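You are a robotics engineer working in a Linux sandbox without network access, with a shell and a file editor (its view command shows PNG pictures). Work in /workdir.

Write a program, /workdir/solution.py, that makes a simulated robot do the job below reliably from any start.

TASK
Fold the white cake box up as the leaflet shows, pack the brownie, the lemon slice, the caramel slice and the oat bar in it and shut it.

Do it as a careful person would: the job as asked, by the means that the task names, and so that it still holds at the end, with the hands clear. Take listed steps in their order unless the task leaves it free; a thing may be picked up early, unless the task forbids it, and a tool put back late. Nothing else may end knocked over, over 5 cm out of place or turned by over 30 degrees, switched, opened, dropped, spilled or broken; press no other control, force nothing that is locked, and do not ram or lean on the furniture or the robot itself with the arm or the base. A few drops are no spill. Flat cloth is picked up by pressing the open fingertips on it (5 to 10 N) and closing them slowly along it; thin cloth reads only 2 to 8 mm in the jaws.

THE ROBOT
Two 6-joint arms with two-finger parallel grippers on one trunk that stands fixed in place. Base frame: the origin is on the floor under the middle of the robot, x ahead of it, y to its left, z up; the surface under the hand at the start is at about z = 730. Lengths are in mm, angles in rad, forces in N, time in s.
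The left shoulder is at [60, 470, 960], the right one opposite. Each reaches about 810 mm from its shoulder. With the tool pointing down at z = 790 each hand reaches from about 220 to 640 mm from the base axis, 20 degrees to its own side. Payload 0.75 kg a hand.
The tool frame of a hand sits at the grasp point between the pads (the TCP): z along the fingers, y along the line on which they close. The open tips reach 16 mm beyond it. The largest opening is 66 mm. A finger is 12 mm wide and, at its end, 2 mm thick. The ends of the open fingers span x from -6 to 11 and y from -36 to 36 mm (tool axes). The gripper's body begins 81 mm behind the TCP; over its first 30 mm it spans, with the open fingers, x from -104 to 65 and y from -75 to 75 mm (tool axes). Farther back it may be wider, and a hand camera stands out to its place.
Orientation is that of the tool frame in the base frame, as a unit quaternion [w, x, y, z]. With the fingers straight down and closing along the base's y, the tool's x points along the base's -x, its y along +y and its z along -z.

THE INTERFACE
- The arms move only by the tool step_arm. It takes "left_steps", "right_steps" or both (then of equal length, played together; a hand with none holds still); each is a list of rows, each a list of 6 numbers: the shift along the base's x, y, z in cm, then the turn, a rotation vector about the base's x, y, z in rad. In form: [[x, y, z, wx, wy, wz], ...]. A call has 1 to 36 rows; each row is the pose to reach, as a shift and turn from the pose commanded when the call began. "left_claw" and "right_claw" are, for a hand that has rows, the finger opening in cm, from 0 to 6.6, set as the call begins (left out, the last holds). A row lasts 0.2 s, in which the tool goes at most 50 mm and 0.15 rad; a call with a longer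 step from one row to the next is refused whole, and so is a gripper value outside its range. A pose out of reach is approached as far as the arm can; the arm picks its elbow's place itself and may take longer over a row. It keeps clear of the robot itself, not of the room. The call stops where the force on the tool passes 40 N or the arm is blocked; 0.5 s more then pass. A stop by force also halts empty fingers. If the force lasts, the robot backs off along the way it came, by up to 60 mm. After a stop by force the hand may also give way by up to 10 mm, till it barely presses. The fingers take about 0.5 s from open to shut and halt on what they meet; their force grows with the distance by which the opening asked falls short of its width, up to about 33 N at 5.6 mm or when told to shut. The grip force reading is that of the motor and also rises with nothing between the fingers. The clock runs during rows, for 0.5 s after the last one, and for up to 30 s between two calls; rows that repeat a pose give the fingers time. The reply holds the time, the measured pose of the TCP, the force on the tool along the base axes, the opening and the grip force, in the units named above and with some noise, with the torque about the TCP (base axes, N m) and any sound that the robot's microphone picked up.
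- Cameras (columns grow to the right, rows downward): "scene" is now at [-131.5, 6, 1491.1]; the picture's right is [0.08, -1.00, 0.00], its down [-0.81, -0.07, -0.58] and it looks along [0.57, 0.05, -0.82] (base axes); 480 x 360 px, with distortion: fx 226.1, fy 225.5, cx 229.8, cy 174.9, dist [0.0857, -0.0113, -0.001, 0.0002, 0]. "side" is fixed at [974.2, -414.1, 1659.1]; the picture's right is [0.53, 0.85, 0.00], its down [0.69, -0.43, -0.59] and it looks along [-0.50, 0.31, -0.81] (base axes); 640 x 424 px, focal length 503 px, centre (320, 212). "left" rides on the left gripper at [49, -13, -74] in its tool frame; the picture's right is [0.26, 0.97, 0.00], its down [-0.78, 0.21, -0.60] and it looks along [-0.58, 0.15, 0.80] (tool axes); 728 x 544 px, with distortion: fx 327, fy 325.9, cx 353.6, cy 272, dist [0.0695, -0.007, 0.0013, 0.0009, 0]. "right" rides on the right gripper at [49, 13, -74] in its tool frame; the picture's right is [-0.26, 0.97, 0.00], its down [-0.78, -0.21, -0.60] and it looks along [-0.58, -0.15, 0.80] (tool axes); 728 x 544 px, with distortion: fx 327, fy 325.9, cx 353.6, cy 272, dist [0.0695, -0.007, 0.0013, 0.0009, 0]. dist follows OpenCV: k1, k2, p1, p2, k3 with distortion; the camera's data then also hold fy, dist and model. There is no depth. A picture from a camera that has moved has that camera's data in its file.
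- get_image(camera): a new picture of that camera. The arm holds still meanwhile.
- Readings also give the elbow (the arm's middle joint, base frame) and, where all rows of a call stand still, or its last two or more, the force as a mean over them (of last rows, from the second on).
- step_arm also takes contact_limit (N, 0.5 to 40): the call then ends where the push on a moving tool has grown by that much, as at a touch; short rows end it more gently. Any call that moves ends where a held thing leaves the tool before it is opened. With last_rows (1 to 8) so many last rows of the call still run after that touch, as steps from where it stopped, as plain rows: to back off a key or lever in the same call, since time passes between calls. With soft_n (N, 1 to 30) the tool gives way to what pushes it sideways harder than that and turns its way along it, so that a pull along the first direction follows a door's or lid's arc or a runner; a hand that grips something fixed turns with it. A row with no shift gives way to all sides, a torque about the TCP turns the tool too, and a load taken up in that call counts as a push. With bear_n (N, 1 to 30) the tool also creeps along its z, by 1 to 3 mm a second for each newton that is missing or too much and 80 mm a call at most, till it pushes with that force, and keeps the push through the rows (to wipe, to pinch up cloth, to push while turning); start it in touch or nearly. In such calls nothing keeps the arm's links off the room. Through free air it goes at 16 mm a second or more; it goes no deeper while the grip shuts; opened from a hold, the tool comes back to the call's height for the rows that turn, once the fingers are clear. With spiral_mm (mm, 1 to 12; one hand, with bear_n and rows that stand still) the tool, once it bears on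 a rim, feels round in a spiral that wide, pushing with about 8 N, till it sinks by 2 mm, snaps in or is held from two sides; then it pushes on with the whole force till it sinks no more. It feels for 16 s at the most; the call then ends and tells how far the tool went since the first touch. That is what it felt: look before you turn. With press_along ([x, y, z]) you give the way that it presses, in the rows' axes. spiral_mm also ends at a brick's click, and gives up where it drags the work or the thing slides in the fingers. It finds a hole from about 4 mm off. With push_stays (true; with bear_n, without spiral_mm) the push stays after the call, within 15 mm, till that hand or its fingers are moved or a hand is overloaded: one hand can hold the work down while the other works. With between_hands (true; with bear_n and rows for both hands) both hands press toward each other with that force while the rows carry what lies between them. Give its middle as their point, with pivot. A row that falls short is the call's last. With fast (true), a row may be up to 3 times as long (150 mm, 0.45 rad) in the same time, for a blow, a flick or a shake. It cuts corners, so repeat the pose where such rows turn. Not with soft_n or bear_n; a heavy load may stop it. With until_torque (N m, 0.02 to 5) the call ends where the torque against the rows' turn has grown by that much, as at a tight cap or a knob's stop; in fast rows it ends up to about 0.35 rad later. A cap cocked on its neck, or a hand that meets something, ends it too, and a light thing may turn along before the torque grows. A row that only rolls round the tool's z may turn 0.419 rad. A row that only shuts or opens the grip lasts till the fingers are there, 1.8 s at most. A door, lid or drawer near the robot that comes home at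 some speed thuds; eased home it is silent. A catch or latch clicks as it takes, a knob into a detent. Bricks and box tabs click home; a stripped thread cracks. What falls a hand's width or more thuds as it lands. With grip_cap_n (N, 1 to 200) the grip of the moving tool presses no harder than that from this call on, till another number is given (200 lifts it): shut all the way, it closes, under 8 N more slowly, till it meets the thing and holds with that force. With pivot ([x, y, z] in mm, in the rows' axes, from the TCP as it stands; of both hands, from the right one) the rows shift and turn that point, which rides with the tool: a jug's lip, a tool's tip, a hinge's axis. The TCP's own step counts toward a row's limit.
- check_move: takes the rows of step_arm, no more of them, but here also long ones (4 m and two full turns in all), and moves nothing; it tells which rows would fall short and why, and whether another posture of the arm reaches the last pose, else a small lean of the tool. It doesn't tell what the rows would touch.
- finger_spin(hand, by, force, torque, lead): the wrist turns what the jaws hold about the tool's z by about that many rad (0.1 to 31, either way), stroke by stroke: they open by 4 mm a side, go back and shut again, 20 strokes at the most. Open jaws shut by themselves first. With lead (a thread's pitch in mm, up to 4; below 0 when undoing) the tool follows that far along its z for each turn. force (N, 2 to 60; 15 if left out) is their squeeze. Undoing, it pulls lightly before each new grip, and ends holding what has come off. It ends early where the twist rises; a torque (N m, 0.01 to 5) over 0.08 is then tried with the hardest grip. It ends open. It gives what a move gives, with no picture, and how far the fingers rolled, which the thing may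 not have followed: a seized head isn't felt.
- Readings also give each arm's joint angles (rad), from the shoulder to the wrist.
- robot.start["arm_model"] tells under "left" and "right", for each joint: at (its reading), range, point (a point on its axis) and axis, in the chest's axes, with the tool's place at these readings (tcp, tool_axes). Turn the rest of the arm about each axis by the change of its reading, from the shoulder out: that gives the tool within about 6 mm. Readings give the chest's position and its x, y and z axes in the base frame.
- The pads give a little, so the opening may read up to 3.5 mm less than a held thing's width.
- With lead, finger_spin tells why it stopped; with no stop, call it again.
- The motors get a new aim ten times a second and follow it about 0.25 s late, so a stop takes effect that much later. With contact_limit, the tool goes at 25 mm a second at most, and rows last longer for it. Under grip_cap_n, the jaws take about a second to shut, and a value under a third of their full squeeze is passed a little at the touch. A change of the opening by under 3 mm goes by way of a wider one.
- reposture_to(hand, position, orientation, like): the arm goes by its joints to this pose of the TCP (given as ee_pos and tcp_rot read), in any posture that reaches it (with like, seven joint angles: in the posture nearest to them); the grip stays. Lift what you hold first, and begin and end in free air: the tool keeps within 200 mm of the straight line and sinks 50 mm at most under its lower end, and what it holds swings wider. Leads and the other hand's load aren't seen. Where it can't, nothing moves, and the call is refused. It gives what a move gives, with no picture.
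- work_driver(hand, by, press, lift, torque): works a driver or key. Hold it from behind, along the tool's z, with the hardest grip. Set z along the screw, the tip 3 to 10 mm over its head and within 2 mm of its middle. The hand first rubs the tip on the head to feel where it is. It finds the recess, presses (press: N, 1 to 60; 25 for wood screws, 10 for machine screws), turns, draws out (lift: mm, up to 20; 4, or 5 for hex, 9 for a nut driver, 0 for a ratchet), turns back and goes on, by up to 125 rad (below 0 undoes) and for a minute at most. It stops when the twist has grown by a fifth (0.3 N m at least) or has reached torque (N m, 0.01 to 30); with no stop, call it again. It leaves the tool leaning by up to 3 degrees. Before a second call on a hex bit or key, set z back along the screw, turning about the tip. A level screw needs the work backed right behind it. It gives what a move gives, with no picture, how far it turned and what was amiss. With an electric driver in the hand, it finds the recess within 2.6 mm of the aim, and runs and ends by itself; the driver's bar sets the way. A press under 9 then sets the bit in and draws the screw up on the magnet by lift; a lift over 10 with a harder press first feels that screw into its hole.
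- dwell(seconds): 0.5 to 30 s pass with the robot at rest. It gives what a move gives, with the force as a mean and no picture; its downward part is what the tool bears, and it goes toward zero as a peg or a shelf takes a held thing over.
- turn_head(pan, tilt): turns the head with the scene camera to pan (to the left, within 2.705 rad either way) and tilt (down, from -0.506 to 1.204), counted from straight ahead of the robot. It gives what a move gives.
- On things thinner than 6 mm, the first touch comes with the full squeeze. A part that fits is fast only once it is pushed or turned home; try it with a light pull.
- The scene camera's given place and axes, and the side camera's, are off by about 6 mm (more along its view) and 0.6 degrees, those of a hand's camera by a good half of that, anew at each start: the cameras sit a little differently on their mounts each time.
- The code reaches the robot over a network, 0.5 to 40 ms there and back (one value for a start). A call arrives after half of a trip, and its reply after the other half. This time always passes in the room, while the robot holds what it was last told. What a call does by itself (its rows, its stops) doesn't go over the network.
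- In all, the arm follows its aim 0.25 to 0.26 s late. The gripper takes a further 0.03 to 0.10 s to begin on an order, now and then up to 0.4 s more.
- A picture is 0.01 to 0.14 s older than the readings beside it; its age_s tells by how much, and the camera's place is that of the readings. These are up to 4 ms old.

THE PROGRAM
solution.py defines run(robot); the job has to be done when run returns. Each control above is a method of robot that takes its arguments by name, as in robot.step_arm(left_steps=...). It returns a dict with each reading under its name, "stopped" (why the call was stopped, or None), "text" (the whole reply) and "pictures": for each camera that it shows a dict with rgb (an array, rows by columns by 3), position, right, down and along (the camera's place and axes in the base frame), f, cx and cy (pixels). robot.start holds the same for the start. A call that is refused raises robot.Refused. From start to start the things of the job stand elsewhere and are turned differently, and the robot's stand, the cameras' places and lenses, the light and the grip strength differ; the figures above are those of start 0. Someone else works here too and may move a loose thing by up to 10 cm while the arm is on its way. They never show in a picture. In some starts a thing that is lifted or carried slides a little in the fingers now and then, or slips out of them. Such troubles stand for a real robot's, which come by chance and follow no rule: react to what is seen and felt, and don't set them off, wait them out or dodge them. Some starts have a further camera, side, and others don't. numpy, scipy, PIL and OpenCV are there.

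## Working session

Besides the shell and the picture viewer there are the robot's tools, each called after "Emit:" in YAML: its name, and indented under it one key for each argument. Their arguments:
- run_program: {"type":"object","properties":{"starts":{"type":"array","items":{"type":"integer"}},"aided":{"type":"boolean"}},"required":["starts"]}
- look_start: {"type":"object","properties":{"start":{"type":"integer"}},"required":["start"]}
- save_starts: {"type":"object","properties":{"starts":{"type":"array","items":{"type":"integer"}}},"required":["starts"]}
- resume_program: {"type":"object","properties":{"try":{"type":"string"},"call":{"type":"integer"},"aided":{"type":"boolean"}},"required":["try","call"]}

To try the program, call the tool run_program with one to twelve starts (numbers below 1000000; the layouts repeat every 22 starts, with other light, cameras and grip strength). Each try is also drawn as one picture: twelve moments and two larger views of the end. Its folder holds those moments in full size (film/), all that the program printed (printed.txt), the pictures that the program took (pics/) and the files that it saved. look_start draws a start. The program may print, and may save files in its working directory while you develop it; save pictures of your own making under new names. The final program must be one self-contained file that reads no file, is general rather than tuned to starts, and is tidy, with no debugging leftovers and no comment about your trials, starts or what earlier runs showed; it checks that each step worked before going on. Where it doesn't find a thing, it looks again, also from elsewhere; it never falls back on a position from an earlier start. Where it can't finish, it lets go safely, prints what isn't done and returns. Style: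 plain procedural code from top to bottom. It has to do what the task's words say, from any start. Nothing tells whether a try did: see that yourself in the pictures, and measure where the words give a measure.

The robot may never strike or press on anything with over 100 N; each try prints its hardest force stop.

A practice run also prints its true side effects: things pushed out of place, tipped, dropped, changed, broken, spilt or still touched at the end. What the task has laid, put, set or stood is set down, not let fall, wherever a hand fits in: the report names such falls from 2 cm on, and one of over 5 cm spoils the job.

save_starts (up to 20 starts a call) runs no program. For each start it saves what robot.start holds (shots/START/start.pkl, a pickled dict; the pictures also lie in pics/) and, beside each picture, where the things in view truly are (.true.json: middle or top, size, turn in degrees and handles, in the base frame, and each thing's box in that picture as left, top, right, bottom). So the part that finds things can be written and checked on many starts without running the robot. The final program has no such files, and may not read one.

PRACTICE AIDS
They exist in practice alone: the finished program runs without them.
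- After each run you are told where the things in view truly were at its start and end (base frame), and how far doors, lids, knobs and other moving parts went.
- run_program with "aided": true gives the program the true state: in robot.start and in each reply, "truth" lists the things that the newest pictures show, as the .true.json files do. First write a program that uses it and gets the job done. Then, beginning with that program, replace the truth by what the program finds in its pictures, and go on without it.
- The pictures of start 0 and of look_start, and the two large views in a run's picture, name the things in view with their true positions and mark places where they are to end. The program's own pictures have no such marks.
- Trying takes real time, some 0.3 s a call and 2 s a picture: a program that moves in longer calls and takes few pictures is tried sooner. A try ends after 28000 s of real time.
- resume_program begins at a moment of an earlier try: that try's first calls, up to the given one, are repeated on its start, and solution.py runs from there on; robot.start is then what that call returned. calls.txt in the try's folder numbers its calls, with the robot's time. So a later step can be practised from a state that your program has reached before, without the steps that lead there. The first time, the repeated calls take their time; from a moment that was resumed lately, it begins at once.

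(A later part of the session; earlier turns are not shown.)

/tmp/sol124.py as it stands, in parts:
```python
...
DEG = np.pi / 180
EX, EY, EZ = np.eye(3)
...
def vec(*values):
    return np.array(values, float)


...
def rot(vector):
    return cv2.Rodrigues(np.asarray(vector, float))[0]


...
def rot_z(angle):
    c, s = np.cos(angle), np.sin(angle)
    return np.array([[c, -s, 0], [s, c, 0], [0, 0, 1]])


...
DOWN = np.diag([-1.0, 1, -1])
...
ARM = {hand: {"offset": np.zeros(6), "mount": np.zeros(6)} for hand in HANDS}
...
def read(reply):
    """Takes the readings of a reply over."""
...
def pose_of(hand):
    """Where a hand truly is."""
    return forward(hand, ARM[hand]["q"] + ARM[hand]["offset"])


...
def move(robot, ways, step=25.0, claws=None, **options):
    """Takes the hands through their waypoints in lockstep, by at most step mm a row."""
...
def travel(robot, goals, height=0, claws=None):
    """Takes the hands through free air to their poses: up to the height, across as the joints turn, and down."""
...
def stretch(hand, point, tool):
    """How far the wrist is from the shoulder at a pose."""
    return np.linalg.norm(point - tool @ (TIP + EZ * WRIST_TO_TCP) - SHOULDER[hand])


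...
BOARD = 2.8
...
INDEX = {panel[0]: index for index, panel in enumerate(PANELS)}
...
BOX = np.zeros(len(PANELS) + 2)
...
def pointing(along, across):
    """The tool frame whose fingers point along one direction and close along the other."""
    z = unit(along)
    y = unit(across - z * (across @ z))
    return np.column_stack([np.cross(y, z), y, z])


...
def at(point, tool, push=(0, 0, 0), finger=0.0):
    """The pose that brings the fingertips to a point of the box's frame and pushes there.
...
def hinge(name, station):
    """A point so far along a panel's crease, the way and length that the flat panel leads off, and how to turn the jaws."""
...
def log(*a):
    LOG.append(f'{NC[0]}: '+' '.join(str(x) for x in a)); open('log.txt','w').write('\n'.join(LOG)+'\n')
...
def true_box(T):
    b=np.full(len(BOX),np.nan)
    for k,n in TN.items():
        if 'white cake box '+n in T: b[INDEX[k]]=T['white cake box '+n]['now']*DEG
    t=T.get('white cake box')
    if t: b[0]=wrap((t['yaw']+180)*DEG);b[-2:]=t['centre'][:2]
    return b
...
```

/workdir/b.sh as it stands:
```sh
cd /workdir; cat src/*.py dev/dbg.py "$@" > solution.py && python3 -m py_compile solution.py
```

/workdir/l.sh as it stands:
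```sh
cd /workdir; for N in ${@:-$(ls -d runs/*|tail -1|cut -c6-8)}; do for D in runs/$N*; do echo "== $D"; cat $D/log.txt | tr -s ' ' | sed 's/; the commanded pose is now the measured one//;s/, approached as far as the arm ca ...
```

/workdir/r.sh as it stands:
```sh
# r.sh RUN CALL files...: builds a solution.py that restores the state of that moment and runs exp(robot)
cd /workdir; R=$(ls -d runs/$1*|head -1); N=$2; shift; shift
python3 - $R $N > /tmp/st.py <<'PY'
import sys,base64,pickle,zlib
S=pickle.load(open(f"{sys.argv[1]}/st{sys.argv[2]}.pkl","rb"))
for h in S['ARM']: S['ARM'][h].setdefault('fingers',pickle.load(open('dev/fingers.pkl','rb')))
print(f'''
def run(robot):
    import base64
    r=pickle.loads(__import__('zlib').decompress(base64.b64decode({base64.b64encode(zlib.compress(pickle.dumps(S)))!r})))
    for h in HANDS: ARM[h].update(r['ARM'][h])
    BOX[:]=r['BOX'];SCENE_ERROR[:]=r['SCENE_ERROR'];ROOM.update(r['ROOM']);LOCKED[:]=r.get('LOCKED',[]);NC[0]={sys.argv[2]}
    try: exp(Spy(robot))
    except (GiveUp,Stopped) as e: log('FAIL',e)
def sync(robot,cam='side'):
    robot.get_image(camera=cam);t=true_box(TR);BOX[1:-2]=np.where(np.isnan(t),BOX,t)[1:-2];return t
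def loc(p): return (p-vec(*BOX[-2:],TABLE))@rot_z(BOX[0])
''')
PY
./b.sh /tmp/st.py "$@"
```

```bash
cd /workdir && ./l.sh
```

```text
== runs/125_start258
67: far wall now pin 1.97 outer -0.82 lean -2.61 F [-0.2 -1.3 23.8] T -0.84
68: far wall 3 pin 2.20 outer 2.46 lean 0.25 F [13.3 5.9 12.4] T -0.52
69: far wall 1.5 pin 2.16 outer 0.58 lean -1.48 F [-1.9 -1.8 24. ] T -0.64
70: far wall 0 pin 2.11 outer -0.87 lean -2.78 F [-4.9 -3.3 22.7] T 0.17
71: far wall -1.5 pin 3.52 outer -0.93 lean -4.17 F [-7.9 -3.6 24. ] T 0.69
72: far wall -3 pin 4.79 outer -0.81 lean -5.23 F [-5.6 -3.7 24. ] T 0.66
73: far wall -4.5 pin 6.46 outer -0.79 lean -6.78 F [-7.4 -3.5 24.7] T 0.66
76: flap now pin 3.73 outer 0.51 lean -3.46 F [-4.6 -0.8 26.4] T 0.64
77: flap 3 pin 3.02 outer 2.55 lean -0.50 F [ 7.3 -1.9 11. ] T -0.37
78: flap 1.5 pin 2.95 outer 0.86 lean -2.25 F [ 2.3 -0.4 19.2] T -0.49
79: flap 0 pin 3.22 outer 0.38 lean -3.05 F [-3.8 1. 22.8] T 0.66
80: flap -1.5 pin 4.79 outer 0.33 lean -4.79 F [-1. 0.6 28.6] T 0.82
81: flap -3 pin 6.33 outer 0.53 lean -6.25 F [-3.4 0.7 23.9] T 0.61
82: flap -4.5 pin 7.63 outer 0.62 lean -7.54 F [-3.8 0.3 23.3] T 0.59
85: far wing now pin 2.58 outer -0.39 lean -3.20 F [ 0.3 1.4 29. ] T 0.45
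86: far wing 3 pin 2.89 outer 2.70 lean -0.21 F [ 9.5 1.8 14.2] T -0.49
87: far wing 1.5 pin 2.53 outer 0.69 lean -1.99 F [-3.3 -1.5 25.5] T -0.69
88: far wing 0 pin 2.54 outer -0.37 lean -3.13 F [-5.1 -0.7 23.5] T 0.27
89: far wing -1.5 pin 4.15 outer -0.48 lean -4.98 F [-6.4 -1.5 24.5] T 0.57
90: far wing -3 pin 5.70 outer -0.29 lean -6.44 F [-8.5 -1.3 26.3] T 0.61
91: far wing -4.5 pin 7.06 outer -0.28 lean -7.90 F [-9.6 -1.3 27.8] T 0.61
95: right hand out of reach: row 5 (row 5: joint 2 at its end (1 is at the shoulder); short by 24.0 mm and 0.052 rad)
95: FAIL out of reach
```

```bash
cd /workdir && cat > dev/e3.py <<'E'
def lev(robot,name,station,df=0,inward=3,cap=14,leans=(4,8,11),pin=2,lv=1):
    def pose(lean, opening, force=0, height=0, inward=0, leverage=1):
        point, tool, push = at(crease + (BOARD + height) * EZ - pin * out, pointing(out * np.tan(lean * DEG) - EZ, across),
                               -force * EZ - inward * out, -(out @ across) * opening / 2)
        return point, tool, push * vec(1, 1, 1, leverage, leverage, leverage)
    crease, out, length, across = hinge(name, station)
    span = length + pin-1
    level, wide = -2.6 / span / DEG, span + 9
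    force = np.interp(stretch("right", *pose(0, span)[:2]), (270, 420), (17, 22))+df
    travel(robot, {"right": pose(level, wide, 0, 8)}, 40, {"right": wide})
    move(robot, {"right": [pose(level, wide), pose(level, wide, 10, leverage=0), pose(level, wide, force, leverage=0.4)]}, 3)
    move(robot, {"right": [pose(level, span, force, 0, inward, 0.4)] * 3}, 4, {"right": span - 12}, grip_cap_n=cap)
    log(name,df,inward,cap,pin)
    def rd(t):
        p,R=pose_of('right');o=rot_z(BOX[0])@out;w=ARM['right']['width'];y=R[:,1]*np.sign(R[:,1]@o)*w/2;s=np.cross(EZ,o)
        robot.get_image(camera='right');tb=true_box(TR);c=at(crease,DOWN)[0]
        log(' ',t,'A%.1f lean %.1f w%.1f g%.0f pin %.1f %.1f %.1f yaw %.1f roll %.1f'%(tb[INDEX[name]]/DEG,np.arcsin(y[2]/w*2)/DEG,w,ARM['right']['grip'],(p-y-c)@o,(p-y-c)@s,(p-y-c)[2],y@s/w*2/DEG,R[:,2]@s/DEG),'F%.0f %.0f %.0f'%(ARM['right']['force']@o,ARM['right']['force']@s,ARM['right']['force'][2]),'T %.2f'%(ARM['right']['torque']@np.cross(o,EZ)))
    rd('now')
    for d in leans:
        move(robot,{'right':[pose(d,span,force,0,inward,lv)]});rd(d)
    move(robot,{'right':[pose(level,span,5)]})
    move(robot,{'right':[pose(level,span,0,3),pose(level,span,0,3),pose(level,wide,0,30)]},claws={'right':wide},grip_cap_n=200)
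def exp(robot):
    lev(robot,'far wall',-70);lev(robot,'far wall',-70,0,9);lev(robot,'far wall',-70,7,3,18);lev(robot,'flap',0)
E
./r.sh 124_start258 65 dev/e3.py
```

```text
(no output)
```

Emit:
resume_program:
  try: "124_start258"
  call: 65
  aided: true

```text
start 258: the program ran to its end; ended at 228 s after 48 calls; force stops 0; side effects: bake box front is still touched; picture: runs/126_start258/film.png
truly, at the start (base frame, mm): white cake box middle [351.0, -55.0, 731.0], turned 166.0 degrees; brownie middle [683.0, 221.0, 746.0], turned 96.0 degrees; white cake box inside top [351.0, -57.0, 733.0], turned 166.0 degrees; lemon slice middle [611.0, 210.0, 744.0], turned 91.0 degrees; caramel slice middle [540.0, 204.0, 745.0], turned 89.0 degrees; oat bar middle [467.0, 206.0, 745.0], turned 95.0 degrees; white cake box back wall middle [324.0, -164.0, 731.0], turned to -0.0 degrees (shut 90.0, open 0.0); white cake box inner wall middle [393.0, 110.0, 731.0], turned to -0.0 degrees (shut 90.0, open 0.0); white cake box wall top middle [386.0, 82.0, 731.0], turned to -0.0 degrees (shut 90.0, open 0.0); white cake box right front ear middle [256.0, 85.0, 731.0], turned to -0.0 degrees (shut 90.0, open 0.0); white cake box left back ear middle [448.0, -194.0, 731.0], turned to 0.0 degrees (shut 90.0, open 0.0); white cake box left side middle [475.0, -86.0, 731.0], turned to 0.0 degrees (shut 90.0, open 0.0); white cake box right back ear middle [201.0, -132.0, 731.0], turned to 0.0 degrees (shut 90.0, open 0.0); white cake box front wall middle [379.0, 54.0, 731.0], turned to -0.0 degrees (shut 90.0, open 0.0); white cake box right side middle [228.0, -24.0, 731.0], turned to 0.0 degrees (shut 90.0, open 0.0); chimney biscuit middle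 [468.0, 428.0, 766.0], turned -90.0 degrees
truly, at the end (base frame, mm): white cake box middle [384.0, -146.0, 732.0], turned 178.0 degrees; brownie middle [683.0, 221.0, 746.0], turned 96.0 degrees; white cake box inside top [384.0, -148.0, 733.0], turned 178.0 degrees; lemon slice middle [611.0, 210.0, 744.0], turned 91.0 degrees; caramel slice middle [540.0, 204.0, 745.0], turned 89.0 degrees; oat bar middle [467.0, 206.0, 745.0], turned 95.0 degrees; white cake box front wall middle [389.0, -34.0, 731.0], turned to 0.0 degrees (shut 90.0, open 0.0); white cake box wall top middle [390.0, -5.0, 731.0], turned to 0.6 degrees (shut 90.0, open 0.0); white cake box lid flap middle [371.0, -467.0, 732.0], turned to -0.1 degrees (shut 90.0, open 0.0); white cake box inner wall middle [391.0, 23.0, 732.0], turned to -0.0 degrees (shut 90.0, open 0.0); white cake box lid middle [375.0, -365.0, 732.0], turned to 0.0 degrees (shut 90.0, open 0.0); white cake box right front ear middle [262.0, -28.0, 732.0], turned to 0.1 degrees (shut 90.0, open 0.0); white cake box left front ear middle [516.0, -39.0, 732.0], turned to 0.1 degrees (shut 90.0, open 0.0); white cake box left lid wing middle [491.0, -373.0, 732.0], turned to 0.2 degrees (shut 90.0, open 0.0); white cake box right side middle [257.0, -141.0, 732.0], turned to 0.1 degrees (shut 90.0, open 0.0); white cake box right lid wing middle [258.0, -363.0, 732.0], turned to 0.2 degrees (shut 90.0, open 0.0)
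truly, parts that move: white cake box back wall turns from 90 (shut) to 0 (open) degrees: -0 at the start, -0 to 0.2 on the way, 0 at the end; white cake box inner wall turns from 90 (shut) to 0 (open) degrees: -0 at the start, -0 to -0 on the way, -0 at the end; white cake box wall top turns from 90 (shut) to 0 (open) degrees: -0 at the start, -0 to 0.6 on the way, 0.6 at the end; white cake box right front ear turns from 90 (shut) to 0 (open) degrees: -0 at the start, -0 to 0.1 on the way, 0.1 at the end; white cake box left back ear turns from 90 (shut) to 0 (open) degrees: 0 at the start, 0 to 0.7 on the way, 0.7 at the end; white cake box left side turns from 90 (shut) to 0 (open) degrees: 0 at the start, -0.1 to 14.3 on the way, 0 at the end; white cake box right back ear turns from 90 (shut) to 0 (open) degrees: 0 at the start, 0 to 0 on the way, 0 at the end; white cake box front wall turns from 90 (shut) to 0 (open) degrees: -0 at the start, -0.1 to -0 on the way, 0 at the end
```

```bash
cd /workdir && ./l.sh
```

```text
== runs/126_start258
68: far wall 0 3 14 2
69: now A0.4 lean -2.4 w52.6 g12 pin -0.3 -0.0 2.3 yaw -0.2 roll 0.4 F15 4 11 T -0.19
71: 4 A7.1 lean 3.8 w52.8 g12 pin -1.2 -0.7 2.5 yaw -0.4 roll 0.4 F13 6 13 T -0.56
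73: 8 A11.1 lean 7.8 w52.5 g13 pin -1.2 -1.0 2.2 yaw -0.5 roll 0.1 F13 5 12 T -0.51
75: 11 A14.3 lean 10.7 w52.4 g13 pin -1.5 -0.9 2.5 yaw -0.5 roll 0.4 F14 6 13 T -0.53
80: far wall 0 9 14 2
81: now A0.0 lean -3.2 w52.5 g12 pin -3.3 -1.8 2.2 yaw -0.8 roll 0.4 F20 4 12 T 0.14
83: 4 A6.0 lean 2.6 w51.4 g12 pin -5.0 -3.3 2.3 yaw -1.3 roll 0.1 F15 3 15 T -0.51
85: 8 A10.3 lean 6.6 w51.3 g12 pin -5.4 -3.6 2.3 yaw -1.5 roll -0.1 F18 3 14 T -0.44
87: 11 A13.4 lean 9.7 w51.4 g12 pin -5.7 -3.8 2.3 yaw -1.5 roll -0.1 F17 4 16 T -0.50
92: far wall 7 3 18 2
93: now A0.1 lean -2.9 w46.7 g16 pin -0.2 0.2 1.9 yaw -0.2 roll 0.3 F9 2 22 T -0.58
95: 4 A6.6 lean 3.7 w46.7 g16 pin -0.6 0.3 2.2 yaw -0.5 roll 0.2 F14 4 22 T -0.81
97: 8 A10.1 lean 7.2 w46.7 g16 pin -0.5 0.3 2.1 yaw -0.5 roll 0.5 F13 5 22 T -0.80
99: 11 A0.1 lean 10.1 w40.2 g0 pin -0.0 0.2 2.1 yaw -1.1 roll 0.2 F11 5 24 T -0.56
104: flap 0 3 14 2
105: now A0.1 lean -3.3 w38.8 g13 pin 5.1 0.7 2.6 yaw -0.3 roll 0.1 F7 3 22 T -0.34
107: 4 A7.0 lean 3.8 w38.1 g12 pin 5.6 0.8 3.5 yaw -1.0 roll -0.0 F7 0 12 T -0.32
109: 8 A10.7 lean 7.7 w38.7 g13 pin 5.3 0.8 3.5 yaw -1.0 roll -0.1 F8 -5 25 T -0.50
111: 11 A13.8 lean 10.9 w38.7 g13 pin 5.4 0.9 3.6 yaw -1.1 roll -0.3 F7 -6 26 T -0.56
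```

```bash
cd /workdir && python3 - <<'E'
s=open('dev/e3.py').read()
s=s[:s.index('def exp')]+'''def exp(robot):
    L=(8,13,16,19,23,28,35)
    lev(robot,'far wall',-70,leans=L);lev(robot,'flap',0,leans=L,pin=6);lev(robot,'near wing',-235,leans=L)
'''
open('dev/e3.py','w').write(s)
E
./r.sh 124_start258 65 dev/e3.py
```

```text
(no output)
```

Emit:
resume_program:
  try: "124_start258"
  call: 65
  aided: true

```text
start 258: the program ran to its end; ended at 198 s after 20 calls; force stops 1, the hardest at 40 N; side effects: bake box left side is still touched; picture: runs/127_start258/film.png
truly, at the start (base frame, mm): white cake box middle [351.0, -55.0, 731.0], turned 166.0 degrees; brownie middle [683.0, 221.0, 746.0], turned 96.0 degrees; white cake box inside top [351.0, -57.0, 733.0], turned 166.0 degrees; lemon slice middle [611.0, 210.0, 744.0], turned 91.0 degrees; caramel slice middle [540.0, 204.0, 745.0], turned 89.0 degrees; oat bar middle [467.0, 206.0, 745.0], turned 95.0 degrees; white cake box back wall middle [324.0, -164.0, 731.0], turned to -0.0 degrees (shut 90.0, open 0.0); white cake box inner wall middle [393.0, 110.0, 731.0], turned to -0.0 degrees (shut 90.0, open 0.0); white cake box wall top middle [386.0, 82.0, 731.0], turned to -0.0 degrees (shut 90.0, open 0.0); white cake box right front ear middle [256.0, 85.0, 731.0], turned to -0.0 degrees (shut 90.0, open 0.0); white cake box left back ear middle [448.0, -194.0, 731.0], turned to 0.0 degrees (shut 90.0, open 0.0); white cake box left side middle [475.0, -86.0, 731.0], turned to 0.0 degrees (shut 90.0, open 0.0); white cake box right back ear middle [201.0, -132.0, 731.0], turned to 0.0 degrees (shut 90.0, open 0.0); white cake box front wall middle [379.0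, 54.0, 731.0], turned to -0.0 degrees (shut 90.0, open 0.0); white cake box right side middle [228.0, -24.0, 731.0], turned to 0.0 degrees (shut 90.0, open 0.0); chimney biscuit middle [468.0, 428.0, 766.0], turned -90.0 degrees
truly, at the end (base frame, mm): white cake box middle [388.0, -146.0, 731.0], turned 179.0 degrees; brownie middle [683.0, 221.0, 746.0], turned 96.0 degrees; white cake box inside top [388.0, -147.0, 733.0], turned 179.0 degrees; lemon slice middle [611.0, 210.0, 744.0], turned 91.0 degrees; caramel slice middle [540.0, 204.0, 745.0], turned 89.0 degrees; oat bar middle [467.0, 206.0, 745.0], turned 95.0 degrees; white cake box front wall middle [390.0, -33.0, 731.0], turned to -0.0 degrees (shut 90.0, open 0.0); white cake box wall top middle [390.0, -4.0, 732.0], turned to 0.6 degrees (shut 90.0, open 0.0); white cake box left back ear middle [514.0, -259.0, 732.0], turned to 0.3 degrees (shut 90.0, open 0.0); white cake box inner wall middle [390.0, 24.0, 732.0], turned to -0.0 degrees (shut 90.0, open 0.0); white cake box left side middle [516.0, -147.0, 731.0], turned to -0.0 degrees (shut 90.0, open 0.0); white cake box right front ear middle [263.0, -32.0, 732.0], turned to 0.1 degrees (shut 90.0, open 0.0); white cake box back wall middle [387.0, -258.0, 731.0], turned to 0.0 degrees (shut 90.0, open 0.0); white cake box left front ear middle [517.0, -34.0, 732.0], turned to 0.3 degrees (shut 90.0, open 0.0); white cake box left lid wing middle [503.0, -369.0, 732.0], turned to 0.2 degrees (shut 90.0, open 0.0); white cake box right side middle [261.0, -144.0, 732.0], turned to 0.1 degrees (shut 90.0, open 0.0)
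truly, parts that move: white cake box back wall turns from 90 (shut) to 0 (open) degrees: -0 at the start, -0 to 0.1 on the way, 0 at the end; white cake box inner wall turns from 90 (shut) to 0 (open) degrees: -0 at the start, -0 to -0 on the way, -0 at the end; white cake box wall top turns from 90 (shut) to 0 (open) degrees: -0 at the start, -0 to 0.6 on the way, 0.6 at the end; white cake box right front ear turns from 90 (shut) to 0 (open) degrees: -0 at the start, -0 to 0.1 on the way, 0.1 at the end; white cake box left back ear turns from 90 (shut) to 0 (open) degrees: 0 at the start, 0 to 0.3 on the way, 0.3 at the end; white cake box left side turns from 90 (shut) to 0 (open) degrees: 0 at the start, -0.1 to 19.5 on the way, -0 at the end; white cake box right back ear turns from 90 (shut) to 0 (open) degrees: 0 at the start, 0 to 0 on the way, 0 at the end; white cake box front wall turns from 90 (shut) to 0 (open) degrees: -0 at the start, -0.1 to -0 on the way, -0 at the end
```

```bash
cd /workdir && ./l.sh
```

```text
== runs/127_start258
68: far wall 0 3 14 2
69: now A0.2 lean -2.5 w53.6 g12 pin -1.4 0.4 2.1 yaw -0.2 roll 0.5 F14 5 12 T -0.17
71: 8 A11.2 lean 7.7 w52.8 g12 pin -2.0 -0.1 2.4 yaw -0.5 roll 0.5 F14 7 13 T -0.52
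73: 13 A16.6 lean 12.8 w52.6 g12 pin -2.3 -0.5 2.3 yaw -0.6 roll -0.0 F13 6 13 T -0.57
75: 16 A19.5 lean 15.6 w52.7 g12 pin -2.1 -0.4 2.3 yaw -0.7 roll 0.3 F12 5 16 T -0.47
77: 19 A3.0 lean 18.1 w39.1 g0 pin -1.6 -0.7 2.4 yaw -0.8 roll -0.4 F5 0 15 T -0.12
79: 23 A3.0 lean 21.9 w38.9 g0 pin -1.4 -0.8 2.5 yaw -0.9 roll -0.5 F7 3 15 T -0.23
81: 28 A3.0 lean 26.9 w38.8 g0 pin -1.5 -1.0 2.9 yaw -1.2 roll -0.3 F4 2 16 T -0.17
83: 35 A3.0 lean 34.0 w38.4 g0 pin -1.6 -0.6 2.9 yaw -0.9 roll -0.1 F5 3 14 T -0.06
85: STOP stopped in row 2 (left hand): the force on the tool passed its limit at 40 N (the readings are from after the stop); the commanded pose is now the mea
85: FAIL stopped in row 2 (left hand): the force on the tool passed its limit at 40 N (the readings are from after the stop)
```

```bash
cd /workdir && python3 - <<'E'
s=open('dev/e3.py').read()
s=s[:s.index("    move(robot,{'right':[pose(level,span,5)]})")]+'''    move(robot, {"right": [pose(d, span, 0, 4)]}, claws={"right": span + 2})
    move(robot, {"right": [pose(d, 66, 0, 6), pose(level, 66, 0, 30)]}, 30, {"right": 66}, grip_cap_n=200)
def exp(robot):
    L=(8,16,23,30,37)
    lev(robot,'flap',0,leans=L,pin=6);lev(robot,'far wing',-235,leans=L);lev(robot,'near wing',-235,leans=L)
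'''
open('dev/e3.py','w').write(s)
E
./r.sh 124_start258 65 dev/e3.py
```

```text
(no output)
```

Emit:
resume_program:
  try: "124_start258"
  call: 65
  aided: true

```text
start 258: the program ran to its end; ended at 213 s after 27 calls; force stops 0; side effects: bake box front is still touched; bake box lid is still touched; picture: runs/128_start258/film.png
truly, at the start (base frame, mm): white cake box middle [351.0, -55.0, 731.0], turned 166.0 degrees; brownie middle [683.0, 221.0, 746.0], turned 96.0 degrees; white cake box inside top [351.0, -57.0, 733.0], turned 166.0 degrees; lemon slice middle [611.0, 210.0, 744.0], turned 91.0 degrees; caramel slice middle [540.0, 204.0, 745.0], turned 89.0 degrees; oat bar middle [467.0, 206.0, 745.0], turned 95.0 degrees; white cake box back wall middle [324.0, -164.0, 731.0], turned to -0.0 degrees (shut 90.0, open 0.0); white cake box inner wall middle [393.0, 110.0, 731.0], turned to -0.0 degrees (shut 90.0, open 0.0); white cake box wall top middle [386.0, 82.0, 731.0], turned to -0.0 degrees (shut 90.0, open 0.0); white cake box right front ear middle [256.0, 85.0, 731.0], turned to -0.0 degrees (shut 90.0, open 0.0); white cake box left back ear middle [448.0, -194.0, 731.0], turned to 0.0 degrees (shut 90.0, open 0.0); white cake box left side middle [475.0, -86.0, 731.0], turned to 0.0 degrees (shut 90.0, open 0.0); white cake box right back ear middle [201.0, -132.0, 731.0], turned to 0.0 degrees (shut 90.0, open 0.0); white cake box front wall middle [379.0, 54.0, 731.0], turned to -0.0 degrees (shut 90.0, open 0.0); white cake box right side middle [228.0, -24.0, 731.0], turned to 0.0 degrees (shut 90.0, open 0.0); chimney biscuit middle [468.0, 428.0, 766.0], turned -90.0 degrees
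truly, at the end (base frame, mm): white cake box middle [386.0, -145.0, 732.0], turned 178.0 degrees; brownie middle [683.0, 221.0, 746.0], turned 96.0 degrees; white cake box inside top [386.0, -147.0, 733.0], turned 178.0 degrees; lemon slice middle [611.0, 210.0, 744.0], turned 91.0 degrees; caramel slice middle [540.0, 204.0, 745.0], turned 89.0 degrees; oat bar middle [467.0, 206.0, 745.0], turned 95.0 degrees; white cake box front wall middle [389.0, -33.0, 731.0], turned to 0.0 degrees (shut 90.0, open 0.0); white cake box left lid wing middle [497.0, -371.0, 733.0], turned to 4.2 degrees (shut 90.0, open 0.0); white cake box wall top middle [389.0, -4.0, 731.0], turned to 0.5 degrees (shut 90.0, open 0.0); white cake box inner wall middle [390.0, 24.0, 732.0], turned to -0.0 degrees (shut 90.0, open 0.0); white cake box lid middle [380.0, -364.0, 731.0], turned to 0.2 degrees (shut 90.0, open 0.0); white cake box left back ear middle [510.0, -260.0, 732.0], turned to 0.0 degrees (shut 90.0, open 0.0); white cake box right front ear middle [262.0, -29.0, 732.0], turned to 0.1 degrees (shut 90.0, open 0.0); white cake box left front ear middle [516.0, -36.0, 732.0], turned to 0.1 degrees (shut 90.0, open 0.0); white cake box lid flap middle [377.0, -466.0, 737.0], turned to 14.2 degrees (shut 90.0, open 0.0); white cake box back wall middle [383.0, -257.0, 732.0], turned to -0.2 degrees (shut 90.0, open 0.0)
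truly, parts that move: white cake box back wall turns from 90 (shut) to 0 (open) degrees: -0 at the start, -0.2 to -0 on the way, -0.2 at the end; white cake box inner wall turns from 90 (shut) to 0 (open) degrees: -0 at the start, -0 to -0 on the way, -0 at the end; white cake box wall top turns from 90 (shut) to 0 (open) degrees: -0 at the start, -0 to 0.5 on the way, 0.5 at the end; white cake box right front ear turns from 90 (shut) to 0 (open) degrees: -0 at the start, -0 to 0.1 on the way, 0.1 at the end; white cake box left back ear turns from 90 (shut) to 0 (open) degrees: 0 at the start, 0 to 0 on the way, 0 at the end; white cake box left side turns from 90 (shut) to 0 (open) degrees: 0 at the start, 0 to 0 on the way, 0 at the end; white cake box right back ear turns from 90 (shut) to 0 (open) degrees: 0 at the start, 0 to 0 on the way, 0 at the end; white cake box front wall turns from 90 (shut) to 0 (open) degrees: -0 at the start, -0 to -0 on the way, 0 at the end
```

```bash
cd /workdir && ./l.sh
```

```text
== runs/128_start258
68: flap 0 3 14 6
69: now A0.7 lean -2.9 w41.8 g13 pin 0.6 1.2 2.8 yaw -0.6 roll 0.1 F7 6 18 T -0.39
71: 8 A11.0 lean 7.6 w41.5 g12 pin 1.0 1.3 3.1 yaw -1.0 roll -0.1 F7 -3 21 T -0.47
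73: 16 A19.2 lean 15.8 w41.3 g13 pin 0.9 1.2 3.1 yaw -1.1 roll -0.4 F7 -3 20 T -0.43
75: 23 A25.9 lean 22.5 w40.9 g12 pin 1.1 1.6 3.3 yaw -1.1 roll -0.2 F7 -4 26 T -0.43
77: 30 A32.7 lean 29.2 w40.7 g11 pin 0.9 1.5 3.6 yaw -1.0 roll -0.7 F9 -4 25 T -0.36
79: 37 A39.8 lean 36.4 w40.2 g10 pin 0.8 1.4 4.0 yaw -1.0 roll -0.5 F10 -3 24 T -0.33
84: far wing 0 3 14 2
85: now A0.2 lean -2.9 w45.8 g13 pin -1.5 0.2 2.9 yaw -0.3 roll 0.2 F14 2 12 T -0.26
87: 8 A11.8 lean 7.7 w45.2 g11 pin -3.1 -0.6 3.0 yaw -0.5 roll -0.0 F13 1 12 T -0.44
89: 16 A20.5 lean 15.8 w44.7 g12 pin -3.2 -0.8 3.2 yaw -0.6 roll -0.2 F13 2 14 T -0.36
91: 23 A4.2 lean 22.4 w30.8 g0 pin -1.4 -2.2 3.5 yaw -0.5 roll -0.5 F2 1 14 T -0.04
92: right hand out of reach: row 2 (row 2: the arm can't take that pose from this posture; short by 6.0 mm and 0.017 rad)
92: FAIL out of reach
```

```bash
cd /workdir && python3 - <<'E'
s=open('dev/e3.py').read()
s=s.replace("move(robot,{'right':[pose(d,span,force,0,inward,lv)]})","move(robot,{'right':[pose(d,span,f2,0,in2,lv)]},grip_cap_n=cap2)").replace('lv=1):','lv=1,f2=14,in2=0,cap2=6):')
s=s[:s.index("def exp")]+'''def exp(robot):
    L=(-2,8,16,23,30,37)
    lev(robot,'far wall',-70,leans=L);lev(robot,'far wing',-235,leans=L);lev(robot,'flap',0,leans=L,pin=6)
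'''
open('dev/e3.py','w').write(s)
E
./r.sh 124_start258 65 dev/e3.py
```

```text
(no output)
```

Emit:
resume_program:
  try: "124_start258"
  call: 65
  aided: true

```text
start 258: the program ran to its end; ended at 207 s after 31 calls; force stops 0; side effects: bake box front is still touched; bake box lid is still touched; picture: runs/129_start258/film.png
truly, at the start (base frame, mm): white cake box middle [351.0, -55.0, 731.0], turned 166.0 degrees; brownie middle [683.0, 221.0, 746.0], turned 96.0 degrees; white cake box inside top [351.0, -57.0, 733.0], turned 166.0 degrees; lemon slice middle [611.0, 210.0, 744.0], turned 91.0 degrees; caramel slice middle [540.0, 204.0, 745.0], turned 89.0 degrees; oat bar middle [467.0, 206.0, 745.0], turned 95.0 degrees; white cake box back wall middle [324.0, -164.0, 731.0], turned to -0.0 degrees (shut 90.0, open 0.0); white cake box inner wall middle [393.0, 110.0, 731.0], turned to -0.0 degrees (shut 90.0, open 0.0); white cake box wall top middle [386.0, 82.0, 731.0], turned to -0.0 degrees (shut 90.0, open 0.0); white cake box right front ear middle [256.0, 85.0, 731.0], turned to -0.0 degrees (shut 90.0, open 0.0); white cake box left back ear middle [448.0, -194.0, 731.0], turned to 0.0 degrees (shut 90.0, open 0.0); white cake box left side middle [475.0, -86.0, 731.0], turned to 0.0 degrees (shut 90.0, open 0.0); white cake box right back ear middle [201.0, -132.0, 731.0], turned to 0.0 degrees (shut 90.0, open 0.0); white cake box front wall middle [379.0, 54.0, 731.0], turned to -0.0 degrees (shut 90.0, open 0.0); white cake box right side middle [228.0, -24.0, 731.0], turned to 0.0 degrees (shut 90.0, open 0.0); chimney biscuit middle [468.0, 428.0, 766.0], turned -90.0 degrees
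truly, at the end (base frame, mm): white cake box middle [386.0, -145.0, 732.0], turned 179.0 degrees; brownie middle [683.0, 221.0, 746.0], turned 96.0 degrees; white cake box inside top [386.0, -147.0, 733.0], turned 179.0 degrees; lemon slice middle [611.0, 210.0, 744.0], turned 91.0 degrees; caramel slice middle [540.0, 204.0, 745.0], turned 89.0 degrees; oat bar middle [467.0, 206.0, 745.0], turned 95.0 degrees; white cake box front wall middle [389.0, -33.0, 731.0], turned to -0.0 degrees (shut 90.0, open 0.0); white cake box left lid wing middle [497.0, -371.0, 731.0], turned to 0.1 degrees (shut 90.0, open 0.0); white cake box wall top middle [389.0, -4.0, 731.0], turned to 0.5 degrees (shut 90.0, open 0.0); white cake box inner wall middle [390.0, 24.0, 732.0], turned to -0.0 degrees (shut 90.0, open 0.0); white cake box lid middle [380.0, -364.0, 731.0], turned to 0.1 degrees (shut 90.0, open 0.0); white cake box left back ear middle [510.0, -260.0, 732.0], turned to 0.0 degrees (shut 90.0, open 0.0); white cake box right front ear middle [262.0, -30.0, 732.0], turned to 0.1 degrees (shut 90.0, open 0.0); white cake box left front ear middle [516.0, -36.0, 732.0], turned to 0.0 degrees (shut 90.0, open 0.0); white cake box lid flap middle [378.0, -467.0, 732.0], turned to 0.4 degrees (shut 90.0, open 0.0); white cake box back wall middle [383.0, -258.0, 732.0], turned to -0.1 degrees (shut 90.0, open 0.0)
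truly, parts that move: white cake box back wall turns from 90 (shut) to 0 (open) degrees: -0 at the start, -0.1 to -0 on the way, -0.1 at the end; white cake box inner wall turns from 90 (shut) to 0 (open) degrees: -0 at the start, -0 to -0 on the way, -0 at the end; white cake box wall top turns from 90 (shut) to 0 (open) degrees: -0 at the start, -0 to 0.5 on the way, 0.5 at the end; white cake box right front ear turns from 90 (shut) to 0 (open) degrees: -0 at the start, -0 to 0.1 on the way, 0.1 at the end; white cake box left back ear turns from 90 (shut) to 0 (open) degrees: 0 at the start, 0 to 0.1 on the way, 0 at the end; white cake box left side turns from 90 (shut) to 0 (open) degrees: 0 at the start, 0 to 11.3 on the way, 0.1 at the end; white cake box right back ear turns from 90 (shut) to 0 (open) degrees: 0 at the start, 0 to 0 on the way, 0 at the end; white cake box front wall turns from 90 (shut) to 0 (open) degrees: -0 at the start, -0.1 to -0 on the way, -0 at the end
```

```bash
cd /workdir && ./l.sh
```

```text
== runs/129_start258
68: far wall 0 3 14 2
69: now A0.2 lean -2.5 w53.6 g12 pin -1.4 0.4 2.1 yaw -0.2 roll 0.5 F14 5 12 T -0.17
71: -2 A1.2 lean -1.6 w53.3 g7 pin -1.1 0.3 2.4 yaw -0.3 roll 0.4 F9 5 8 T -0.43
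73: 8 A11.3 lean 7.7 w53.0 g6 pin -1.6 -0.2 2.6 yaw -0.4 roll 0.3 F10 5 6 T -0.44
75: 16 A0.0 lean 15.6 w41.0 g0 pin -1.1 -0.4 2.5 yaw -0.2 roll -0.3 F2 1 11 T -0.19
77: 23 A0.0 lean 22.1 w39.8 g0 pin -1.0 -0.7 2.8 yaw -0.4 roll -0.4 F4 3 9 T -0.21
79: 30 A0.0 lean 29.2 w39.4 g0 pin -0.8 -0.5 3.2 yaw -0.5 roll -0.2 F4 3 7 T -0.13
81: 37 A0.0 lean 36.2 w39.4 g0 pin -1.2 -0.4 3.6 yaw -0.4 roll 0.1 F3 3 5 T -0.06
86: far wing 0 3 14 2
87: now A0.3 lean -3.0 w44.8 g13 pin -2.3 0.4 2.8 yaw -0.3 roll 0.3 F13 2 13 T -0.30
89: -2 A2.0 lean -1.3 w44.9 g7 pin -2.4 0.2 3.0 yaw -0.4 roll 0.1 F9 2 8 T -0.35
91: 8 A12.1 lean 8.0 w44.8 g6 pin -2.6 -0.3 3.2 yaw -0.4 roll 0.3 F9 3 5 T -0.35
93: 16 A0.1 lean 15.5 w32.7 g0 pin -2.4 -1.1 3.4 yaw -0.3 roll -0.4 F-0 1 11 T -0.20
95: 23 A0.1 lean 22.1 w32.4 g0 pin -1.7 -1.2 3.7 yaw -0.3 roll -0.5 F-0 1 10 T -0.26
96: right hand out of reach: row 2 (row 2: the arm can't take that pose from this posture; short by 6.0 mm and 0.017 rad)
96: FAIL out of reach
```

```bash
cd /workdir && cat > dev/e3.py <<'E'
def lev(robot,name,station,pin=2,yaw=0,roll=0,top=10.5):
    def pose(lean, opening, force=0, height=0, inward=0, leverage=1):
        tool=rot(np.cross(out,EZ)*lean*DEG)@rot_z(yaw*DEG)@rot(out*roll*DEG)@pointing(-EZ,across)
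        point, tool, push = at(crease + (BOARD + height+abs(roll)*0.1) * EZ - pin * out, tool,
                               -force * EZ - inward * out, -(out @ across) * opening / 2)
        return point, tool, push * vec(1, 1, 1, leverage, leverage, leverage)
    crease, out, length, across = hinge(name, station)
    span = length + pin-1
    level, wide = -2.6 / span / DEG, min(span + 9,66)
    force = np.interp(stretch("right", *pose(0, span)[:2]), (270, 420), (17, 22))
    travel(robot, {"right": pose(level, wide, 0, 8)}, 40, {"right": wide})
    move(robot, {"right": [pose(level, wide), pose(level, wide, 10, leverage=0), pose(level, wide, force, leverage=0.4)]}, 3)
    move(robot, {"right": [pose(level, span, force, 0, 1, 0.4)] * 3}, 4, {"right": span - 14}, grip_cap_n=14)
    move(robot,{'right':[pose(d,span,force,0,1) for d in (0,4,8,top)]})
    o=rot_z(BOX[0])@out;s='';robot.get_image(camera='right');A=true_box(TR)[INDEX[name]]/DEG
    for cap in (12,10,8,6,4,2):
        w=ARM['right']['width']
        s+=' | w%.1f g%.1f H%.0f T%.2f'%(w,ARM['right']['grip'],ARM['right']['force']@o,ARM['right']['torque']@np.cross(o,EZ))
        if w<span-12: break
        move(robot,{'right':[pose(top,span,force,0,1)]*3},grip_cap_n=cap)
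    log(name,pin,yaw,roll,'A%.1f'%A,s)
    move(robot, {"right": [pose(top, span, 0, 4)]}, claws={"right": span + 2})
    move(robot, {"right": [pose(top, 66, 0, 6), pose(level, 66, 0, 30)]}, 30, {"right": 66}, grip_cap_n=200)
    robot.get_image(camera='right');tb=true_box(TR)
    if tb[0]==tb[0]:
        BOX[[0,-2,-1]]+=(tb-T0[0])[[0,-2,-1]];T0[0]=tb
T0=[0]
def exp(robot):
    robot.get_image(camera='right');T0[0]=true_box(TR)
    for k in ({},dict(pin=8),dict(yaw=8),dict(yaw=-8),dict(roll=8),dict(roll=-8)): lev(robot,'far wall',-60,**k)
    lev(robot,'far wall',0);lev(robot,'flap',0,pin=8)
E
./r.sh 124_start258 65 dev/e3.py
```

```text
(no output)
```

Emit:
resume_program:
  try: "124_start258"
  call: 65
  aided: true

```text
start 258: the program ran to its end; ended at 314 s after 113 calls; force stops 0; side effects: bake box front is still touched; picture: runs/130_start258/film.png
truly, at the start (base frame, mm): white cake box middle [351.0, -55.0, 731.0], turned 166.0 degrees; brownie middle [683.0, 221.0, 746.0], turned 96.0 degrees; white cake box inside top [351.0, -57.0, 733.0], turned 166.0 degrees; lemon slice middle [611.0, 210.0, 744.0], turned 91.0 degrees; caramel slice middle [540.0, 204.0, 745.0], turned 89.0 degrees; oat bar middle [467.0, 206.0, 745.0], turned 95.0 degrees; white cake box back wall middle [324.0, -164.0, 731.0], turned to -0.0 degrees (shut 90.0, open 0.0); white cake box inner wall middle [393.0, 110.0, 731.0], turned to -0.0 degrees (shut 90.0, open 0.0); white cake box wall top middle [386.0, 82.0, 731.0], turned to -0.0 degrees (shut 90.0, open 0.0); white cake box right front ear middle [256.0, 85.0, 731.0], turned to -0.0 degrees (shut 90.0, open 0.0); white cake box left back ear middle [448.0, -194.0, 731.0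], turned to 0.0 degrees (shut 90.0, open 0.0); white cake box left side middle [475.0, -86.0, 731.0], turned to 0.0 degrees (shut 90.0, open 0.0); white cake box right back ear middle [201.0, -132.0, 731.0], turned to 0.0 degrees (shut 90.0, open 0.0); white cake box front wall middle [379.0, 54.0, 731.0], turned to -0.0 degrees (shut 90.0, open 0.0); white cake box right side middle [228.0, -24.0, 731.0], turned to 0.0 degrees (shut 90.0, open 0.0); chimney biscuit middle [468.0, 428.0, 766.0], turned -90.0 degrees
truly, at the end (base frame, mm): white cake box middle [378.0, -147.0, 732.0], turned 175.0 degrees; brownie middle [683.0, 221.0, 746.0], turned 96.0 degrees; white cake box inside top [378.0, -149.0, 733.0], turned 175.0 degrees; lemon slice middle [611.0, 210.0, 744.0], turned 91.0 degrees; caramel slice middle [540.0, 204.0, 745.0], turned 89.0 degrees; oat bar middle [467.0, 206.0, 745.0], turned 95.0 degrees; white cake box front wall middle [388.0, -35.0, 731.0], turned to -0.0 degrees (shut 90.0, open 0.0); white cake box wall top middle [390.0, -6.0, 731.0], turned to 0.5 degrees (shut 90.0, open 0.0); white cake box lid flap middle [351.0, -468.0, 732.0], turned to 0.2 degrees (shut 90.0, open 0.0); white cake box inner wall middle [393.0, 22.0, 732.0], turned to -0.0 degrees (shut 90.0, open 0.0); white cake box lid middle [360.0, -366.0, 732.0], turned to 0.0 degrees (shut 90.0, open 0.0); white cake box right front ear middle [261.0, -24.0, 732.0], turned to 0.0 degrees (shut 90.0, open 0.0); white cake box left front ear middle [514.0, -46.0, 734.0], turned to 0.0 degrees (shut 90.0, open 0.0); white cake box right lid wing middle [243.0, -359.0, 732.0], turned to 0.2 degrees (shut 90.0, open 0.0); white cake box left lid wing middle [476.0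, -379.0, 732.0], turned to 0.2 degrees (shut 90.0, open 0.0); white cake box right side middle [252.0, -136.0, 732.0], turned to 0.1 degrees (shut 90.0, open 0.0)
truly, parts that move: white cake box back wall turns from 90 (shut) to 0 (open) degrees: -0 at the start, -0 to 0.1 on the way, 0 at the end; white cake box inner wall turns from 90 (shut) to 0 (open) degrees: -0 at the start, -0 to -0 on the way, -0 at the end; white cake box wall top turns from 90 (shut) to 0 (open) degrees: -0 at the start, -0 to 0.5 on the way, 0.5 at the end; white cake box right front ear turns from 90 (shut) to 0 (open) degrees: -0 at the start, -0 to 0.1 on the way, 0 at the end; white cake box left back ear turns from 90 (shut) to 0 (open) degrees: 0 at the start, 0 to 0.1 on the way, 0 at the end; white cake box left side turns from 90 (shut) to 0 (open) degrees: 0 at the start, 0 to 20 on the way, 6.1 at the end; white cake box right back ear turns from 90 (shut) to 0 (open) degrees: 0 at the start, 0 to 0 on the way, 0 at the end; white cake box front wall turns from 90 (shut) to 0 (open) degrees: -0 at the start, -0.1 to -0 on the way, -0 at the end
```

```bash
cd /workdir && ./l.sh
```

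```text
== runs/130_start258
77: far wall 2 0 0 A14.6 | w52.6 g12.8 H13 T-0.54 | w52.6 g13.5 H-1 T-0.60 | w52.6 g9.9 H12 T-0.48 | w52.6 g9.5 H12 T-0.48 | w52.6 g6.9 H8 T-0.46 | w52.5 g3.0 H9 T-0.48
91: far wall 8 0 0 A16.1 | w60.5 g11.7 H12 T-0.56 | w60.5 g11.5 H-2 T-0.72 | w60.5 g11.0 H9 T-0.71 | w60.5 g6.8 H8 T-0.82 | w60.5 g7.0 H8 T-0.94 | w60.6 g3.7 H5 T-0.56
105: far wall 2 8 0 A17.4 | w50.4 g12.7 H10 T-0.12 | w50.4 g12.2 H0 T-0.52 | w50.3 g12.0 H13 T-0.48 | w50.6 g6.9 H8 T-0.34 | w50.6 g6.5 H6 T-0.37 | w50.3 g3.4 H6 T-0.37
119: far wall 2 -8 0 A18.3 | w52.3 g10.5 H12 T-0.25 | w50.7 g12.0 H-0 T-0.50 | w50.7 g12.0 H11 T-0.41 | w50.7 g7.0 H12 T-0.67 | w50.7 g7.1 H1 T-0.47 | w50.7 g3.2 H9 T-0.57
133: far wall 2 0 8 A18.4 | w51.3 g11.8 H11 T-0.56 | w51.2 g10.8 H7 T-0.51 | w51.2 g11.0 H-1 T-0.52 | w51.3 g6.4 H13 T-0.52 | w51.3 g6.8 H-1 T-0.53 | w51.3 g3.7 H13 T-0.58
147: far wall 2 0 -8 A19.0 | w48.7 g12.5 H11 T-0.27 | w48.7 g12.2 H7 T-0.19 | w48.8 g11.7 H9 T-0.35 | w48.8 g6.4 H8 T-0.35 | w48.8 g6.1 H9 T-0.40 | w49.0 g3.3 H6 T-0.27
161: far wall 2 0 0 A20.0 | w48.0 g11.5 H10 T-0.10 | w48.2 g11.4 H2 T-0.61 | w48.2 g10.9 H9 T-0.43 | w48.2 g6.7 H11 T-0.49 | w48.2 g6.9 H7 T-0.69 | w48.1 g3.7 H3 T-0.27
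175: flap 8 0 0 A14.3 | w43.6 g12.2 H5 T-0.57 | w43.4 g12.2 H6 T-0.53 | w43.4 g11.6 H4 T-0.24 | w43.6 g7.6 H6 T-0.51 | w43.5 g6.4 H4 T-0.39 | w43.4 g3.6 H4 T-0.38
```

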